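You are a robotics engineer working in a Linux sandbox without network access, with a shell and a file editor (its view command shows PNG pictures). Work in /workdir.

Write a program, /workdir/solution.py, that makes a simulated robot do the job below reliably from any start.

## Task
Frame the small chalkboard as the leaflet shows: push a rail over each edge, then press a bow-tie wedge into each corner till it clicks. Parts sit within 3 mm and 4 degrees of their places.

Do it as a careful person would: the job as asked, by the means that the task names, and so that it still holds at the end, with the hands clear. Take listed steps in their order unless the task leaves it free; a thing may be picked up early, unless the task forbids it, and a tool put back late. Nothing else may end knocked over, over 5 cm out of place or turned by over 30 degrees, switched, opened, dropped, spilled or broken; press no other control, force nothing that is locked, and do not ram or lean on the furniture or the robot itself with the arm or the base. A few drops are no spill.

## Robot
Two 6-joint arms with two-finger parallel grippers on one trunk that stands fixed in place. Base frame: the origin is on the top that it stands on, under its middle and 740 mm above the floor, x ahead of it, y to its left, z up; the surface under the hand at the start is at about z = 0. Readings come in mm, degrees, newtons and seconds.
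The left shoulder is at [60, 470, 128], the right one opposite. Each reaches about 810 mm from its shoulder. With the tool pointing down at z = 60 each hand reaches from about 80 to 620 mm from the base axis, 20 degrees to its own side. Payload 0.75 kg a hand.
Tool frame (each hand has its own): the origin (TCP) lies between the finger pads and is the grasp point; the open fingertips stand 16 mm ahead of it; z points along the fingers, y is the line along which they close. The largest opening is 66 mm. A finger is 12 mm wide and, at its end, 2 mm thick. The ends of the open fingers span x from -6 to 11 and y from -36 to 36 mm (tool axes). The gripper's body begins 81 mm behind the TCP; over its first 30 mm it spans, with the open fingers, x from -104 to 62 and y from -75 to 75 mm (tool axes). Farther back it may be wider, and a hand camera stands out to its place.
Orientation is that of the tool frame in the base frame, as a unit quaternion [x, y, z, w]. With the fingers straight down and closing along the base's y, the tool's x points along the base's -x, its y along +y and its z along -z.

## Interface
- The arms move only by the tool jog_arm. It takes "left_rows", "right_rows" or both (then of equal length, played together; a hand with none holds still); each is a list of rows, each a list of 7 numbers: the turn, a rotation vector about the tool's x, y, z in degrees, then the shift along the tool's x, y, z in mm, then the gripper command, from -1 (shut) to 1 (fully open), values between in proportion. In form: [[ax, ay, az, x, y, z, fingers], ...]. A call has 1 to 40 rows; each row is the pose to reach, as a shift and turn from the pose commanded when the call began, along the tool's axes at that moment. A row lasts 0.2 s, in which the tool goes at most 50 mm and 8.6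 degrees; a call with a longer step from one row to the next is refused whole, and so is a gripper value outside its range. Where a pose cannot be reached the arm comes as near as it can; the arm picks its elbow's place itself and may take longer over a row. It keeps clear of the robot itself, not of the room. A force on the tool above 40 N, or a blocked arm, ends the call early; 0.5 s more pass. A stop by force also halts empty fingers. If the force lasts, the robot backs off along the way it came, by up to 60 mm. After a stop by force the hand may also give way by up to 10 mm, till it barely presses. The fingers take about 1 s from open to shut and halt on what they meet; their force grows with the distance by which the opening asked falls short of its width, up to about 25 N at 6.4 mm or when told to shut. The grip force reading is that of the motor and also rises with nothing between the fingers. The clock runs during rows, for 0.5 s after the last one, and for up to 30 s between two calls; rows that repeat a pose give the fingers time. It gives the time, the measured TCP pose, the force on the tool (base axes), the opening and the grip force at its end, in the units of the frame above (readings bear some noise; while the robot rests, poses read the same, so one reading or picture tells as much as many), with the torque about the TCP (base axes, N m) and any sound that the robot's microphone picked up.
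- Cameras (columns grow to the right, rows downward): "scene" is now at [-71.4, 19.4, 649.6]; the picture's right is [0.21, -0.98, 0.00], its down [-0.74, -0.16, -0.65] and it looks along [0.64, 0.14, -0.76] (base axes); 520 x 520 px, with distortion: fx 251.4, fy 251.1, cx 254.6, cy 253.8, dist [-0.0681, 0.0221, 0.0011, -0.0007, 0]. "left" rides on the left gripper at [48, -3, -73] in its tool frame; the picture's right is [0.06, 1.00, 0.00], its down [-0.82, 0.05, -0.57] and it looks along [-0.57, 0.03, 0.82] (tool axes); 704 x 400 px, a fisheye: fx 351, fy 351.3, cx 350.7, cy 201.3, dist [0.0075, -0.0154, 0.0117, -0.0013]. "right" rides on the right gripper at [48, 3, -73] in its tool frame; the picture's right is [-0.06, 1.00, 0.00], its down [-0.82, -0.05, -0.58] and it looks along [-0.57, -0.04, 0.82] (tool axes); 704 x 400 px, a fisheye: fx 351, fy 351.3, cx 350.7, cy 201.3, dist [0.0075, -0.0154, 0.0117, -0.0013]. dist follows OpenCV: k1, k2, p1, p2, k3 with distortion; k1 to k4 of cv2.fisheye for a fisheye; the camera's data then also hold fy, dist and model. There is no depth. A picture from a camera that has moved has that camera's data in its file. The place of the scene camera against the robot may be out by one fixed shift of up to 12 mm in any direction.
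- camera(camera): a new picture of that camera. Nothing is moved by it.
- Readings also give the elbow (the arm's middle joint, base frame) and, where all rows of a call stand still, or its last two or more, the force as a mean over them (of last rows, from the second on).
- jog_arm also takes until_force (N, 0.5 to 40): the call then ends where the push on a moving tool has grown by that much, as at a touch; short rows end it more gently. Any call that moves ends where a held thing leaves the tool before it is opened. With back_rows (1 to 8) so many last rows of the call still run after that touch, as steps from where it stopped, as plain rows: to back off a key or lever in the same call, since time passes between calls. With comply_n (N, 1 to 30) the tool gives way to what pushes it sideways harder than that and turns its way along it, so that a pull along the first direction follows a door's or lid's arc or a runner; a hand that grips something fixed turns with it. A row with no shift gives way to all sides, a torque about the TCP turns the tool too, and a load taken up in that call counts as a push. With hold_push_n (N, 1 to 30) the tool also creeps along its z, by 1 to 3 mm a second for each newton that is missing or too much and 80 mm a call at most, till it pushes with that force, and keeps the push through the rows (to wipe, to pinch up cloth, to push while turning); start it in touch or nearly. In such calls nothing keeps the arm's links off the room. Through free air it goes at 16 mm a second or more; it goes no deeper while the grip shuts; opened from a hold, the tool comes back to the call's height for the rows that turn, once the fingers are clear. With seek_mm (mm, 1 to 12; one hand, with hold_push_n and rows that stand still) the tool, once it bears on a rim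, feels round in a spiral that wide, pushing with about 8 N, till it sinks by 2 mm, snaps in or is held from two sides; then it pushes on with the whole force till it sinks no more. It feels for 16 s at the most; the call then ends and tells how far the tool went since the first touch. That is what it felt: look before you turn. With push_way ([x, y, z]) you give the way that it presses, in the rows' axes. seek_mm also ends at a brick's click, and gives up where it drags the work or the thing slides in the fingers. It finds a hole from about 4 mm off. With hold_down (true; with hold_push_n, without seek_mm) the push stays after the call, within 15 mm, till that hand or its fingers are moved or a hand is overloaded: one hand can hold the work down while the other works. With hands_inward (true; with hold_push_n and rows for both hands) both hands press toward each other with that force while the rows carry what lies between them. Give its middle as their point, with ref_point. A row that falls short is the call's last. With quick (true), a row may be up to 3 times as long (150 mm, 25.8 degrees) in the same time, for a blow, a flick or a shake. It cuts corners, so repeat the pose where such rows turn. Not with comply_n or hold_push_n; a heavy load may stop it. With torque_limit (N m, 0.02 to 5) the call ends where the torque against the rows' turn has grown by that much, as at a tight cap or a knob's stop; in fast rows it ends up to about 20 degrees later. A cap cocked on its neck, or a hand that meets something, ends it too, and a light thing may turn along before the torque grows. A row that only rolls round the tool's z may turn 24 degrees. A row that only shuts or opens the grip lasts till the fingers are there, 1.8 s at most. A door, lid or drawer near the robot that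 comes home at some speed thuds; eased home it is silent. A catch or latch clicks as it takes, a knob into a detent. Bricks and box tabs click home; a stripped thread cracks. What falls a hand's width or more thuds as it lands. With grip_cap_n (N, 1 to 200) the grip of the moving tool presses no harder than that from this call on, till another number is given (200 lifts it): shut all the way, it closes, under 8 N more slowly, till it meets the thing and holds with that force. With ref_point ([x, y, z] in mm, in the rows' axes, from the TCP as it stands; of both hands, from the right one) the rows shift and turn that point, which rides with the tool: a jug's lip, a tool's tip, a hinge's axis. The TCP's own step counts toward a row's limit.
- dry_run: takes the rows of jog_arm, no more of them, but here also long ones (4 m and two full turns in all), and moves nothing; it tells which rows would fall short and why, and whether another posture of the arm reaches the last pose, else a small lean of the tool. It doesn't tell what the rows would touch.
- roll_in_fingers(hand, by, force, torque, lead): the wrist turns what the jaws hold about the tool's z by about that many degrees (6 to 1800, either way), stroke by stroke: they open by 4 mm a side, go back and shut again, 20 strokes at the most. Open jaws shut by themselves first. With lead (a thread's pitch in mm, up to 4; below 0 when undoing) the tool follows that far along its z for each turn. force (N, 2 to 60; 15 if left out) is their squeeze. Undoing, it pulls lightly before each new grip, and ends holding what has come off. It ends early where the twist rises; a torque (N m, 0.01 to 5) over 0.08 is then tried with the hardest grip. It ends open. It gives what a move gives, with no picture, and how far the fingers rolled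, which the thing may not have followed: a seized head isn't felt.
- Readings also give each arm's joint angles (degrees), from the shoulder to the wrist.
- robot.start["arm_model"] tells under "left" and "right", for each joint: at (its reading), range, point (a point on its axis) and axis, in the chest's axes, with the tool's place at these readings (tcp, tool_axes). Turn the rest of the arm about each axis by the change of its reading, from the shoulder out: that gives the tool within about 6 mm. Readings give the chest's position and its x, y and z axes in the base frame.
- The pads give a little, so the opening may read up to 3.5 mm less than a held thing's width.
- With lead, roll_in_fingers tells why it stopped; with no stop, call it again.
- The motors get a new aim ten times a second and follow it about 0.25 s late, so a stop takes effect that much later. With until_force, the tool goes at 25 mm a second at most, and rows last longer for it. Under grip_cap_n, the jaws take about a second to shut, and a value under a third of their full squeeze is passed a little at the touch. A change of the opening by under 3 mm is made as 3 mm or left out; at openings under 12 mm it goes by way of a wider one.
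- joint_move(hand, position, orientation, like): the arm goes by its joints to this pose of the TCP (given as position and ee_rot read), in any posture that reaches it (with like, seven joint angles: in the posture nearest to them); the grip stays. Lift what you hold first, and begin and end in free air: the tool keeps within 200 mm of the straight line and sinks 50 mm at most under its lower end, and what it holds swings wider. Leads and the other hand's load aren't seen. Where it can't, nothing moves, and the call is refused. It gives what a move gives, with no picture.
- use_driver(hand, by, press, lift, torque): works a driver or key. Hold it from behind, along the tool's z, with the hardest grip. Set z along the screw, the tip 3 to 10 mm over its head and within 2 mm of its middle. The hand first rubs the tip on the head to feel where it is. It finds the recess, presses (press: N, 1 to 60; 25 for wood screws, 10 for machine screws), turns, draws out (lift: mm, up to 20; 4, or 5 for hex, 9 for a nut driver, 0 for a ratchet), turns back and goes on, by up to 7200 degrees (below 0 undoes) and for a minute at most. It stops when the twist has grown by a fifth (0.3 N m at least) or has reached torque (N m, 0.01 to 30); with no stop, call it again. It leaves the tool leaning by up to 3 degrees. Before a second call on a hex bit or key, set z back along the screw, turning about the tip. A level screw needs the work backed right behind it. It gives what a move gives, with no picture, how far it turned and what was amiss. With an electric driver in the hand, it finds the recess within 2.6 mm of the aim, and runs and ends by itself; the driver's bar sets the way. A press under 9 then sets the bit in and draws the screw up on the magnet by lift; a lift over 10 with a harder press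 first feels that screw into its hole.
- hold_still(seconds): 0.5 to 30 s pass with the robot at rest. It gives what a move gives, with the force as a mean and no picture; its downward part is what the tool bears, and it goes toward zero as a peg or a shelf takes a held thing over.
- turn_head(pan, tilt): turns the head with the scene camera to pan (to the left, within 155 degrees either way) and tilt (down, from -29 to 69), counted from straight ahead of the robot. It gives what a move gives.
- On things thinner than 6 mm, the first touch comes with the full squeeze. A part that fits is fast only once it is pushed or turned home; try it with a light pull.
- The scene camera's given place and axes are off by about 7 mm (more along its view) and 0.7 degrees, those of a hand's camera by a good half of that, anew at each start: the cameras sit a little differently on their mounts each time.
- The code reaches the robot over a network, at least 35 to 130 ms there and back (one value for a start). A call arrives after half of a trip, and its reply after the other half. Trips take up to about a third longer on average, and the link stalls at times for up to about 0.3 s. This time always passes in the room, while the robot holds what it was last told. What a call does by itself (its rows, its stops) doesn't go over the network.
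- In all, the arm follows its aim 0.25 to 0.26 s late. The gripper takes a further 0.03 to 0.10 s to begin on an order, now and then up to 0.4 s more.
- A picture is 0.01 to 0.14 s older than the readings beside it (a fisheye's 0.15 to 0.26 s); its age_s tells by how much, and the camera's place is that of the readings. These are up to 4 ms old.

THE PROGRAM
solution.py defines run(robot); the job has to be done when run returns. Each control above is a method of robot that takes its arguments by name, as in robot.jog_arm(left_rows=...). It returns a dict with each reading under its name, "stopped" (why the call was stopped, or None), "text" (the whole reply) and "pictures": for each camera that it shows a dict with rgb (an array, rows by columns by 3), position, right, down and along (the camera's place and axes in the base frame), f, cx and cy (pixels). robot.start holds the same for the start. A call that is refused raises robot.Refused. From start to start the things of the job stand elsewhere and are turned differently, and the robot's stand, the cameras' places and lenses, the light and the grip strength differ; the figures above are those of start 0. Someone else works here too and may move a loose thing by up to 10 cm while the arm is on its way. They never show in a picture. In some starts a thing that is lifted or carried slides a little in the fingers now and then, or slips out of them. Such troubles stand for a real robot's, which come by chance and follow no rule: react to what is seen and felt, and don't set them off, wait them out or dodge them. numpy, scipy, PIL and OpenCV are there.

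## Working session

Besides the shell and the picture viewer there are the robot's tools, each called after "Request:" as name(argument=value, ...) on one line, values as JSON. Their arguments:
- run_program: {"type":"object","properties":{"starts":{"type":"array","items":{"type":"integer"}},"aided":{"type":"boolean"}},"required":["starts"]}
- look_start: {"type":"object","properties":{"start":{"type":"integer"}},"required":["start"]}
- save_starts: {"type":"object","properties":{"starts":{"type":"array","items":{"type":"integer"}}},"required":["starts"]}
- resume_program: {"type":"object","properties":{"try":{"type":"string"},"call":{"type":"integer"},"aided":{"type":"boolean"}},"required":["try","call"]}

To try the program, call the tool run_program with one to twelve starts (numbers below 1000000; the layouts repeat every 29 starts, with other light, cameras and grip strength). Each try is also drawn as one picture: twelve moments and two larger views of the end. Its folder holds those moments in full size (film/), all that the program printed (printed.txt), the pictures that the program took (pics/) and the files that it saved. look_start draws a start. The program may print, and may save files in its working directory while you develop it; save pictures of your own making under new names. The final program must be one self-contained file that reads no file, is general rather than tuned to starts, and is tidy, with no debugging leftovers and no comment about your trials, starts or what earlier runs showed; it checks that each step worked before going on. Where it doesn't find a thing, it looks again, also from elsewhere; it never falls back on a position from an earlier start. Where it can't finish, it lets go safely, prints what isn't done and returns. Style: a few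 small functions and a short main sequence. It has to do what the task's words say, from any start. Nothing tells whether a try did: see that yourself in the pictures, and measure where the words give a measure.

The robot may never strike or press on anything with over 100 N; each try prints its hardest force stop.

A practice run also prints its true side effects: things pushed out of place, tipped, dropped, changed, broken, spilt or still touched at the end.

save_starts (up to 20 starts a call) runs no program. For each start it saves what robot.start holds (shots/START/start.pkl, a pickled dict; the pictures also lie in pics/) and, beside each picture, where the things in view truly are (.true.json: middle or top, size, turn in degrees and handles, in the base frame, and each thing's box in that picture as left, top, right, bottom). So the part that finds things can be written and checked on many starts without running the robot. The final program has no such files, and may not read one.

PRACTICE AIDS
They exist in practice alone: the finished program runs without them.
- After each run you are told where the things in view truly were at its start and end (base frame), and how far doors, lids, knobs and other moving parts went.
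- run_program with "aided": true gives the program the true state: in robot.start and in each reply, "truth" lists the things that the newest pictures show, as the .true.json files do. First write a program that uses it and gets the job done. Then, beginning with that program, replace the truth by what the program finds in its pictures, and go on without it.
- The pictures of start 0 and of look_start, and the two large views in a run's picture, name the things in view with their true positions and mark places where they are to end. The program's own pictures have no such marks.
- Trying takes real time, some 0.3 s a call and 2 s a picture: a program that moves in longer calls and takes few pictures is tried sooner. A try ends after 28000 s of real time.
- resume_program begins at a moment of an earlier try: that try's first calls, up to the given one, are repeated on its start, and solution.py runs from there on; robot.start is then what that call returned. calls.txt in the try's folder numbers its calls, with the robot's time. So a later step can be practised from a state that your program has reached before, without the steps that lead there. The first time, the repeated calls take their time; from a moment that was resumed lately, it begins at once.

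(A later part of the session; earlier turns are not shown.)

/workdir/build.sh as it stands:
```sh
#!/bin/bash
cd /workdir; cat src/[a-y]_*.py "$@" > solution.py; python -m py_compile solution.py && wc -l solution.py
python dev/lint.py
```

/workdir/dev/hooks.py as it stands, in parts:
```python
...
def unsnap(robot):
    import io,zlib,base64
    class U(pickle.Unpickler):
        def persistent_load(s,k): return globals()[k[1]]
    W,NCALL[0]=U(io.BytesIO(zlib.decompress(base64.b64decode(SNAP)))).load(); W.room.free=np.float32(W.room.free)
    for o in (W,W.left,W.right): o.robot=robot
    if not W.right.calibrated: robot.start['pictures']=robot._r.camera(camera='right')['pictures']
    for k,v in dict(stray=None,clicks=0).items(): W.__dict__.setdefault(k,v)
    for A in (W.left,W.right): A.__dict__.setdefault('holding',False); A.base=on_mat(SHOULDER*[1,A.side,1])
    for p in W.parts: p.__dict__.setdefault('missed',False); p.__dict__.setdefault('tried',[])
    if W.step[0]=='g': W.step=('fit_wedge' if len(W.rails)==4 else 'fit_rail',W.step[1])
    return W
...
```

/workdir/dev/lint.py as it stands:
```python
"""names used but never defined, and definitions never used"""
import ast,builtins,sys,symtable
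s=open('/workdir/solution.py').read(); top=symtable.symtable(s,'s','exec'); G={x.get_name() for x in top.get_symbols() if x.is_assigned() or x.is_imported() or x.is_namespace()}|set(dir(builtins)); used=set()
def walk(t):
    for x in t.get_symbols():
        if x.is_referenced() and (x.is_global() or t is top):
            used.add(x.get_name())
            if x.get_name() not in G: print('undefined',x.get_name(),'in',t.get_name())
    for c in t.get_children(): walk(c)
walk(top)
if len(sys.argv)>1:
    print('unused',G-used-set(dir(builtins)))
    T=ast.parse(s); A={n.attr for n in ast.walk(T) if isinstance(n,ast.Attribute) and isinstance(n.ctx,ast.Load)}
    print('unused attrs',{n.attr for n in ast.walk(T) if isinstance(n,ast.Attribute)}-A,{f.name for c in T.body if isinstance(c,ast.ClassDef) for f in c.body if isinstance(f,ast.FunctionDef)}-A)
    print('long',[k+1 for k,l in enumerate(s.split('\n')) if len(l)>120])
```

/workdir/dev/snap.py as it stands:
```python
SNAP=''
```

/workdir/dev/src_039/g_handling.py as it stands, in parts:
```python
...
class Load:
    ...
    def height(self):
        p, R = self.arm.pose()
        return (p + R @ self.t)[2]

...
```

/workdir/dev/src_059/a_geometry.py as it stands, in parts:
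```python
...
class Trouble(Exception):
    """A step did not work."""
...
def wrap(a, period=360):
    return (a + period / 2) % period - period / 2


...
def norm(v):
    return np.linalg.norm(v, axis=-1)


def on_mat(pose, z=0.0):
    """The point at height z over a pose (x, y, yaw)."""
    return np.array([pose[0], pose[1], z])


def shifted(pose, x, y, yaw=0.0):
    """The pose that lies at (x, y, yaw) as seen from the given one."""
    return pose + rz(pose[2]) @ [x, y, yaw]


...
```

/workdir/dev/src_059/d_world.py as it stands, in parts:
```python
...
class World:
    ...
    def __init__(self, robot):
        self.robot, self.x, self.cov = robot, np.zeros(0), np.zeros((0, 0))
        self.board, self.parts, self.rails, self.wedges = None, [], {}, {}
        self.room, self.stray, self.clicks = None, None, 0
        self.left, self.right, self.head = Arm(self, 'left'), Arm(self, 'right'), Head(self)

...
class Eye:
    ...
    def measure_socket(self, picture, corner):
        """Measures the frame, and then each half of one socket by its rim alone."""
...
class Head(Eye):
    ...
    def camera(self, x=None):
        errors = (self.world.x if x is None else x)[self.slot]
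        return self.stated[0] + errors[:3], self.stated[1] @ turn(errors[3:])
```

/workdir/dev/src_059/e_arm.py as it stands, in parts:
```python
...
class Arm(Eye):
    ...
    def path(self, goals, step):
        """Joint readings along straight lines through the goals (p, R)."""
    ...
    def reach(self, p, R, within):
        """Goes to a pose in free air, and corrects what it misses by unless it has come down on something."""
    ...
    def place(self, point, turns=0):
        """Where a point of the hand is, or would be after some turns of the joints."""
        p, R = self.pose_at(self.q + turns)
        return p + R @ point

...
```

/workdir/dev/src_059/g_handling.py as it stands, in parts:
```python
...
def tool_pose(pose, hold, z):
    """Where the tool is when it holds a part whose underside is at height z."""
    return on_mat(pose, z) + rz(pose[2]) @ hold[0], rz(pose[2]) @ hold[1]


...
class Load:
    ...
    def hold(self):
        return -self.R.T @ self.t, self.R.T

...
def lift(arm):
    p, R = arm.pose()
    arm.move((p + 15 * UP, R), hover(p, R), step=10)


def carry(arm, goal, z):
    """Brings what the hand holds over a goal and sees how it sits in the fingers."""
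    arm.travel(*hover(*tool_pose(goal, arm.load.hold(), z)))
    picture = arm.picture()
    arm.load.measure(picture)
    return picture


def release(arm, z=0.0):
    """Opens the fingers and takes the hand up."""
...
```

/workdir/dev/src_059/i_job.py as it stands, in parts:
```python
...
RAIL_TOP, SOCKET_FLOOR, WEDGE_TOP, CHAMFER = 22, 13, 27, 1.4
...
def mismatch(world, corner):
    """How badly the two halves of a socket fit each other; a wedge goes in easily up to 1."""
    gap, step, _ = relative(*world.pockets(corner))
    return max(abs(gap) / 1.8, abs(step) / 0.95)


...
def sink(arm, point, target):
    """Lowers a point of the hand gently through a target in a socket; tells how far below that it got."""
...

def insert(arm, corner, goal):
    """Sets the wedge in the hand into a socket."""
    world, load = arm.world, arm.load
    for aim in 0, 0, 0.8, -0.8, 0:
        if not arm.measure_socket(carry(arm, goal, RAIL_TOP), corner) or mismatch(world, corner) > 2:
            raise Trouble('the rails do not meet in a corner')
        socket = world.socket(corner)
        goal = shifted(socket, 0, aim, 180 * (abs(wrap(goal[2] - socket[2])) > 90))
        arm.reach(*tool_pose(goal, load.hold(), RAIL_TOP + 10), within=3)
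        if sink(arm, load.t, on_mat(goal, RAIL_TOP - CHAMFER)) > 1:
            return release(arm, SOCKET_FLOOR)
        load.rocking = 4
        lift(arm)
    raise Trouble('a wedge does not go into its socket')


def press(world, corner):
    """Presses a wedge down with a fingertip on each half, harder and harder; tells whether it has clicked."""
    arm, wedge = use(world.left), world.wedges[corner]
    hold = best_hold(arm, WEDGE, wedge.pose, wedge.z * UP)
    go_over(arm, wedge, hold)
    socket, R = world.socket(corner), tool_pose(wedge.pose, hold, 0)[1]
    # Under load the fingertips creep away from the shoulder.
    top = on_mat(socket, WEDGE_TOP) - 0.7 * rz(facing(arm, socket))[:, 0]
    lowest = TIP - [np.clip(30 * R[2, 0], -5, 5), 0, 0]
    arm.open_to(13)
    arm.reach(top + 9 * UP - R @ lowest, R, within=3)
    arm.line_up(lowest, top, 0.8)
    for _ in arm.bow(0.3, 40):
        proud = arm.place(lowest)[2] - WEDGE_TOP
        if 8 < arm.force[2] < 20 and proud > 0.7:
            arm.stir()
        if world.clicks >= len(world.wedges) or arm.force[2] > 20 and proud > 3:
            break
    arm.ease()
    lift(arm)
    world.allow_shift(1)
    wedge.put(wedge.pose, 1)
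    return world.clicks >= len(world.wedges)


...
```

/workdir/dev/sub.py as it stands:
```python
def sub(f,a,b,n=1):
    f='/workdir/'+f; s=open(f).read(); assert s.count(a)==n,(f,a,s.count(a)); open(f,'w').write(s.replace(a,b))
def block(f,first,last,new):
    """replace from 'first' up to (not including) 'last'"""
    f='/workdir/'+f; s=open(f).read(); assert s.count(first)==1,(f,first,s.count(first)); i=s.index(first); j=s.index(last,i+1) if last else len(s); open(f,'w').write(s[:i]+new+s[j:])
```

```bash
cd /workdir; python - <<'E'
import sys; sys.path.insert(0,'dev')
from sub import *
block('src/i_job.py','def insert(arm, corner, goal):','def press(world, corner):','''def insert(arm, corner, goal):
    """Sets the wedge in the hand into a socket. Where it stops on the rim, it aims anew by the rim's height."""
    world, load = arm.world, arm.load
    for aside in 0, 0, 0.7, -0.7, 0:
        if not arm.measure_socket(carry(arm, goal, RAIL_TOP), corner) or mismatch(world, corner) > 2:
            raise Trouble('the rails do not meet in a corner')
        socket, lower = world.socket(corner), world.rim_depths.get(corner, 0)
        goal = shifted(socket, 0, aside, 180 * (abs(wrap(goal[2] - socket[2])) > 90))
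        # The camera looks at a slant, so a socket that lies lower than it seems is also farther off.
        sight = arm.place(load.t) - arm.camera()[0]
        goal[:2] += lower * sight[:2] / norm(sight)
        arm.reach(*tool_pose(goal, load.hold(), RAIL_TOP + 10), within=3)
        depth = sink(arm, load.t, on_mat(goal, RAIL_TOP - CHAMFER))
        world.rim_depths[corner] = np.clip(depth + 0.3, -2, 2)
        if depth > np.clip(lower + 2.3, 1, 3.2):
            return release(arm, SOCKET_FLOOR)
        load.rocking = 4
        lift(arm)
    raise Trouble('a wedge does not go into its socket')


''')
sub('src/d_world.py','self.room, self.stray, self.clicks = None, None, 0','self.room, self.stray, self.clicks, self.rim_depths = None, None, 0, {}')
sub('dev/hooks.py',"dict(stray=None,clicks=0)","dict(stray=None,clicks=0,rim_depths={})")
E
grep -n "def insert" -A22 src/i_job.py; cat dev/go1.py dev/mksnap.sh; ls runs/060_start45/*.snap runs/060_start85/*.snap runs/058_start56/*.snap runs/058_start37/*.snap; dev/mksnap.sh runs/060_start45/750.snap; ./build.sh dev/hooks.py dev/snap.py dev/go1.py
```

```text
126:def insert(arm, corner, goal):
127-    """Sets the wedge in the hand into a socket. Where it stops on the rim, it aims anew by the rim's height."""
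128-    world, load = arm.world, arm.load
129-    for aside in 0, 0, 0.7, -0.7, 0:
130-        if not arm.measure_socket(carry(arm, goal, RAIL_TOP), corner) or mismatch(world, corner) > 2:
131-            raise Trouble('the rails do not meet in a corner')
132-        socket, lower = world.socket(corner), world.rim_depths.get(corner, 0)
133-        goal = shifted(socket, 0, aside, 180 * (abs(wrap(goal[2] - socket[2])) > 90))
134-        # The camera looks at a slant, so a socket that lies lower than it seems is also farther off.
135-        sight = arm.place(load.t) - arm.camera()[0]
136-        goal[:2] += lower * sight[:2] / norm(sight)
137-        arm.reach(*tool_pose(goal, load.hold(), RAIL_TOP + 10), within=3)
138-        depth = sink(arm, load.t, on_mat(goal, RAIL_TOP - CHAMFER))
139-        world.rim_depths[corner] = np.clip(depth + 0.3, -2, 2)
140-        if depth > np.clip(lower + 2.3, 1, 3.2):
141-            return release(arm, SOCKET_FLOOR)
142-        load.rocking = 4
143-        lift(arm)
144-    raise Trouble('a wedge does not go into its socket')
145-
146-
147-def press(world, corner):
148-    """Presses a wedge down with a fingertip on each half, harder and harder; tells whether it has clicked."""
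def main(robot):
    world=unsnap(robot); attempt(world,globals()[world.step[0]],world.step[1])
#!/bin/bash
echo "SNAP='$(base64 -w0 $1)'" > /workdir/dev/snap.py
runs/058_start37/103.snap
runs/058_start37/147.snap
runs/058_start37/218.snap
runs/058_start37/24.snap
runs/058_start37/267.snap
runs/058_start37/364.snap
runs/058_start37/442.snap
runs/058_start37/620.snap
runs/058_start56/1299.snap
runs/058_start56/136.snap
runs/058_start56/190.snap
runs/058_start56/24.snap
runs/058_start56/265.snap
runs/058_start56/638.snap
runs/058_start56/720.snap
runs/058_start56/78.snap
runs/060_start45/1247.snap
runs/060_start45/129.snap
runs/060_start45/181.snap
runs/060_start45/225.snap
runs/060_start45/24.snap
runs/060_start45/610.snap
runs/060_start45/69.snap
runs/060_start45/750.snap
runs/060_start85/152.snap
runs/060_start85/201.snap
runs/060_start85/24.snap
runs/060_start85/273.snap
runs/060_start85/666.snap
runs/060_start85/731.snap
runs/060_start85/76.snap
runs/060_start85/805.snap
1764 solution.py
undefined LAST in fit
undefined LAST in measure
undefined LAST in ms
undefined LAST in lm
```

Request:
resume_program(try="060_start45", call=750)

```text
start 45: the program ran to its end; ended at 1722 s after 128 calls; force stops 0; side effects: none; picture: runs/061_start45/film.png
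truly, at the start (base frame, mm): grooved frame rail middle [360.0, 380.0, 11.0], turned 180.0 degrees; grooved frame rail middle [323.0, -18.0, 11.0], turned 174.0 degrees; grooved frame rail middle [381.0, -121.0, 11.0], turned -10.0 degrees; grooved frame rail middle [380.0, 288.0, 11.0], turned -21.0 degrees; bow-tie wedge middle [203.0, 447.0, 7.0], turned 95.0 degrees; bow-tie wedge middle [424.0, 476.0, 7.0], turned -82.0 degrees; bow-tie wedge middle [296.0, -222.0, 7.0], turned -122.0 degrees; bow-tie wedge middle [566.0, -127.0, 7.0], turned -173.0 degrees; small lettered chalkboard middle [360.0, 125.0, 8.0], turned -90.0 degrees; frame leaflet middle [611.0, 119.0, 133.0], turned -89.0 degrees; pumpkin rib middle [300.0, -349.0, 67.0], turned 90.0 degrees; pumpkin rib middle [365.0, -349.0, 67.0], turned 90.0 degrees; pumpkin rib middle [430.0, -349.0, 67.0], turned 90.0 degrees
truly, at the end (base frame, mm): grooved frame rail middle [363.0, 218.0, 11.0], turned -180.0 degrees; grooved frame rail middle [268.0, 125.0, 11.0], turned -89.0 degrees; grooved frame rail middle [363.0, 33.0, 11.0], turned 1.0 degrees; grooved frame rail middle [455.0, 126.0, 11.0], turned 90.0 degrees; bow-tie wedge middle [453.0, 36.0, 20.0], turned -179.0 degrees; bow-tie wedge middle [272.0, 35.0, 20.0], turned -89.0 degrees; bow-tie wedge middle [296.0, -222.0, 7.0], turned -122.0 degrees; bow-tie wedge middle [453.0, 216.0, 20.0], turned -90.0 degrees; small lettered chalkboard middle [362.0, 126.0, 8.0], turned -90.0 degrees; frame leaflet middle [611.0, 119.0, 133.0], turned -89.0 degrees; pumpkin rib middle [300.0, -349.0, 67.0], turned 90.0 degrees; pumpkin rib middle [365.0, -349.0, 67.0], turned 90.0 degrees; pumpkin rib middle [430.0, -349.0, 67.0], turned 90.0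 degrees; slotted oak stand middle [365.0, -535.0, 64.0], turned -90.0 degrees; pumpkin leaflet middle [619.0, -535.0, 133.0], turned -90.0 degrees
cpu 4.695952539 calls 878 pics 13
```

```bash
cd /workdir; ls runs | tail -3; grep -E "load|sink|bow|->.*s$|!!|press|gaps|insert|snap" runs/061_start45/trace.txt | grep -v "True\|left \[.*\]y" | cut -c1-300; dev/mksnap.sh runs/058_start56/720.snap; ./build.sh dev/hooks.py dev/snap.py dev/go1.py
```

```text
060_start45
060_start85
061_start45
754         gaps [0.44 0.95 0.17] [-1.57  1.23  0.53] [-0.88 -1.48  0.9 ] [-3.92 -1.67 -1.6 ] share 1.00
775         gaps [1.27 1.4  0.53] [-2.06  1.66  0.37] [-0.59 -0.43  0.07] [-3.17  0.86 -0.96] share 1.00
778     -> B[355.78 128.83   0.53] R[263.14 126.86 -88.76] R[355.22  35.94   0.72] R[449.26 129.37  90.35] R[ 355.99  221.02 -179.72] W[265.98  37.55 -44.87] W[445.63  39.32  45.65] W[ 288. -223.   96.] W[ 558. -127.   60.] 0.7s
778       -> None 0.0s
778       -> <12> 0.0s
780       -> (right [-3.99  0.   24.  ]y0l30s0 [198 -44   0]) 0.0s
806      load [0.76 0.  ] [-1.26  0.    1.79 -0.02 -0.08  0.03] w 26.8
806    insert left 90 [446.35 219.41 135.32]
809        load [0.88 0.82] [ 0.04  0.02  3.88  0.01 -0.35 -0.03] w 26.8
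809         gaps [0.23 1.98 0.26] [-0.65  1.77  0.96] [-0.57 -0.35 -0.34] [-2.36  2.35 -0.88] share 0.94
810      sink left [ 4.01  0.02 25.16] [446.09 219.52  20.6 ]
829        . bow [0.3 -0.0 31.5] F1 [0.3 -0.1 31.0] F4 [-0.3 0.5 27.0] F-0 [-0.3 0.6 26.1] F1 [-0.2 0.6 25.7] F1 [0.4 0.2 24.4] F2 [0.7 0.8 22.4] F1 [0.8 0.3 20.7] F5 [0.7 0.2 20.7] F5 s[0.2 0.4 20.7] F6 [0.4 0.3 20.6] F8 s[0.4 0.5 20.6] F12 n 13
830       -> -0.05 0.1s
833        load [0.9  0.84] [-0.05  0.03  0.57 -0.   -2.63 -0.  ] w 26.8
833         gaps [0.22 2.   0.25] [-0.87  1.98  0.88] [-0.86 -0.52 -0.4 ] [-1.88  2.39 -0.73] share 0.96
834      sink left [ 3.83  0.03 25.29] [446.1  219.27  20.6 ]
851        . bow [-0.0 -0.5 31.1] F2 [-0.3 -0.3 26.7] F-1 [-0.2 -0.4 26.7] F1 [0.3 -0.7 26.3] F2 [0.3 -0.8 22.7] F1 [0.3 -0.8 22.7] F6 s[0.7 -1.0 22.7] F6 [0.8 -1.0 22.7] F5 [0.7 -1.1 22.7] F4 [0.8 -1.1 22.7] F8 s[1.0 -1.4 17.4] F0 [0.7 -1.5 16.4] F2 n 14
852       -> 4.26 0.1s
854    press  90
876        #  ['heard: snap']
876      . bow [-0.9 -0.3 32.9] F-1 [-0.9 -0.2 32.2] F1 [-0.3 0.4 30.0] F1 [-0.7 -0.0 27.1] F1 [-0.8 -0.1 25.4] F3 [-0.7 -0.1 25.3] F5 [-0.6 -0.2 25.2] F7 [-0.2 -0.5 25.0] F9 [0.1 -0.7 24.7] F11 [0.3 -0.9 24.6] F15 [0.4 -0.9 24.5] F16 [0.5 -1.0 24.0] F17 n 14
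1764 solution.py
undefined LAST in fit
undefined LAST in measure
undefined LAST in ms
undefined LAST in lm
```

Request:
resume_program(try="058_start56", call=720)

```text
start 56: the program ran to its end; ended at 1466 s after 81 calls; force stops 0; side effects: none; picture: runs/062_start56/film.png
truly, at the start (base frame, mm): grooved frame rail middle [313.0, 454.0, 11.0], turned 170.0 degrees; grooved frame rail middle [225.0, -17.0, 11.0], turned 10.0 degrees; grooved frame rail middle [425.0, -160.0, 11.0], turned 4.0 degrees; grooved frame rail middle [370.0, 354.0, 11.0], turned -173.0 degrees; bow-tie wedge middle [395.0, 529.0, 7.0], turned -3.0 degrees; bow-tie wedge middle [349.0, 272.0, 7.0], turned -153.0 degrees; bow-tie wedge middle [568.0, -222.0, 7.0], turned 13.0 degrees; bow-tie wedge middle [405.0, -45.0, 7.0], turned 141.0 degrees; small lettered chalkboard middle [360.0, 125.0, 8.0], turned -90.0 degrees; frame leaflet middle [616.0, 110.0, 133.0], turned -91.0 degrees; pumpkin rib middle [300.0, -349.0, 67.0], turned 90.0 degrees; pumpkin rib middle [365.0, -349.0, 67.0], turned 90.0 degrees; pumpkin rib middle [430.0, -349.0, 67.0], turned 90.0 degrees; lantern roof middle [285.0, 672.0, 34.0], turned -88.0 degrees
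truly, at the end (base frame, mm): grooved frame rail middle [365.0, 219.0, 11.0], turned 179.0 degrees; grooved frame rail middle [273.0, 127.0, 11.0], turned -90.0 degrees; grooved frame rail middle [365.0, 34.0, 11.0], turned 0.0 degrees; grooved frame rail middle [457.0, 126.0, 11.0], turned 90.0 degrees; bow-tie wedge middle [274.0, 37.0, 20.0], turned -90.0 degrees; bow-tie wedge middle [455.0, 36.0, 20.0], turned 0.0 degrees; bow-tie wedge middle [568.0, -222.0, 7.0], turned 13.0 degrees; bow-tie wedge middle [455.0, 216.0, 20.0], turned -90.0 degrees; small lettered chalkboard middle [364.0, 127.0, 8.0], turned -90.0 degrees; frame leaflet middle [616.0, 110.0, 133.0], turned -91.0 degrees; pumpkin rib middle [300.0, -349.0, 67.0], turned 90.0 degrees; pumpkin rib middle [365.0, -349.0, 67.0], turned 90.0 degrees; pumpkin rib middle [430.0, -349.0, 67.0], turned 90.0 degrees; slotted oak stand middle [365.0, -535.0, 64.0], turned -90.0 degrees; pumpkin leaflet middle [619.0, -535.0, 133.0], turned -90.0 degrees
cpu 2.41735048 calls 801 pics 5
```

```bash
cd /workdir; cat > dev/s.sh <<'E'
grep -E "load|sink|bow|->.*s$|!!|insert|snap" runs/$1*/trace.txt | grep -v "True\|left \[.*\]y\|None\|-> <\|-> B" | sed -E 's/(\. bow) .*(( s?\[[^]]*\] F-?[0-9]+){5} n)/\1 ...\2/' | cut -c1-200
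E
bash dev/s.sh 062; dev/mksnap.sh runs/060_start85/273.snap; ./build.sh dev/hooks.py dev/snap.py dev/go1.py >/dev/null
```

```text
740      load [0.73 0.67] [-1.99 -0.08  3.5   0.   -0.83 -0.07] w 26.9
740    insert left 90 [460.29 219.05 134.74]
743        load [0.82 0.72] [-0.79 -0.03  1.76  0.01 -0.2  -0.02] w 26.9
744      sink left [ 0.65 -0.02 24.33] [459.95 217.21  20.6 ]
773        . bow ... [0.3 -0.7 19.3] F1 [0.3 -0.8 19.1] F2 [0.4 -0.6 17.8] F3 [0.5 -0.7 17.0] F3 [0.3 -0.7 16.6] F4 n 15
774       -> 4.13 0.1s
799        #  ['heard: snap']
799      . bow ... [1.1 -0.8 23.2] F12 [1.3 -0.8 23.1] F16 [1.4 -0.9 23.0] F15 [1.5 -0.9 23.0] F18 [1.7 -1.3 22.2] F18 n 15
```

Request:
resume_program(try="060_start85", call=273)

```text
start 85: the program ran to its end; ended at 664 s after 107 calls; force stops 0; side effects: none; picture: runs/063_start85/film.png
truly, at the start (base frame, mm): grooved frame rail middle [313.0, 454.0, 11.0], turned 170.0 degrees; grooved frame rail middle [225.0, -17.0, 11.0], turned 10.0 degrees; grooved frame rail middle [425.0, -160.0, 11.0], turned 4.0 degrees; grooved frame rail middle [370.0, 354.0, 11.0], turned -173.0 degrees; bow-tie wedge middle [395.0, 529.0, 7.0], turned -3.0 degrees; bow-tie wedge middle [349.0, 272.0, 7.0], turned -153.0 degrees; bow-tie wedge middle [568.0, -222.0, 7.0], turned 13.0 degrees; bow-tie wedge middle [405.0, -45.0, 7.0], turned 141.0 degrees; small lettered chalkboard middle [360.0, 125.0, 8.0], turned -90.0 degrees; pumpkin rib middle [365.0, -349.0, 67.0], turned 90.0 degrees; frame leaflet middle [616.0, 110.0, 133.0], turned -91.0 degrees; pumpkin rib middle [300.0, -349.0, 67.0], turned 90.0 degrees; pumpkin rib middle [430.0, -349.0, 67.0], turned 90.0 degrees
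truly, at the end (base frame, mm): grooved frame rail middle [362.0, 219.0, 11.0], turned 179.0 degrees; grooved frame rail middle [270.0, 126.0, 11.0], turned -90.0 degrees; grooved frame rail middle [362.0, 33.0, 11.0], turned -1.0 degrees; grooved frame rail middle [455.0, 124.0, 11.0], turned 89.0 degrees; bow-tie wedge middle [272.0, 36.0, 20.0], turned -90.0 degrees; bow-tie wedge middle [188.0, -12.0, 7.0], turned -106.0 degrees; bow-tie wedge middle [568.0, -222.0, 7.0], turned 13.0 degrees; bow-tie wedge middle [405.0, -45.0, 7.0], turned 141.0 degrees; small lettered chalkboard middle [363.0, 125.0, 8.0], turned -91.0 degrees; pumpkin rib middle [300.0, -349.0, 67.0], turned 90.0 degrees; pumpkin rib middle [365.0, -349.0, 67.0], turned 90.0 degrees; pumpkin rib middle [430.0, -349.0, 67.0], turned 90.0 degrees; slotted oak stand middle [365.0, -535.0, 64.0], turned -90.0 degrees; frame leaflet middle [616.0, 110.0, 133.0], turned -91.0 degrees; pumpkin leaflet middle [619.0, -535.0, 133.0], turned -90.0 degrees
cpu 3.79617411 calls 380 pics 12
```

```bash
cd /workdir; bash dev/s.sh 063
```

```text
319       -> False 0.3s
331      load [1.02 1.  ] [-1.02 -0.04  2.78 -0.   -0.36 -0.  ] w 26.7
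331    insert left 270 [282.49  38.49 -45.15]
333        load [0.95 0.91] [-0.1  -0.04  0.18  0.   -0.48 -0.01] w 26.7
334      sink left [ 1.97 -0.04 23.88] [283.07  38.01  20.6 ]
356        . bow ... [-0.1 -0.1 23.0] F9 s[0.0 -0.5 18.8] F1 [0.0 -0.7 17.9] F1 [-0.2 -1.1 16.9] F2 [0.1 -1.1 16.5] F2 n 12
357       -> 4.31 0.1s
378        #  ['heard: snap']
378      . bow ... [0.5 -0.0 27.5] F6 [0.5 -0.0 27.5] F6 [0.5 -0.1 27.4] F7 [0.5 -0.2 27.3] F12 [0.9 -0.5 26.6] F16 n 10
```

```bash
cd /workdir; ./build.sh dev/hooks.py | head -1
```

```text
1761 solution.py
Exception ignored on flushing sys.stdout:
BrokenPipeError: [Errno 32] Broken pipe
```

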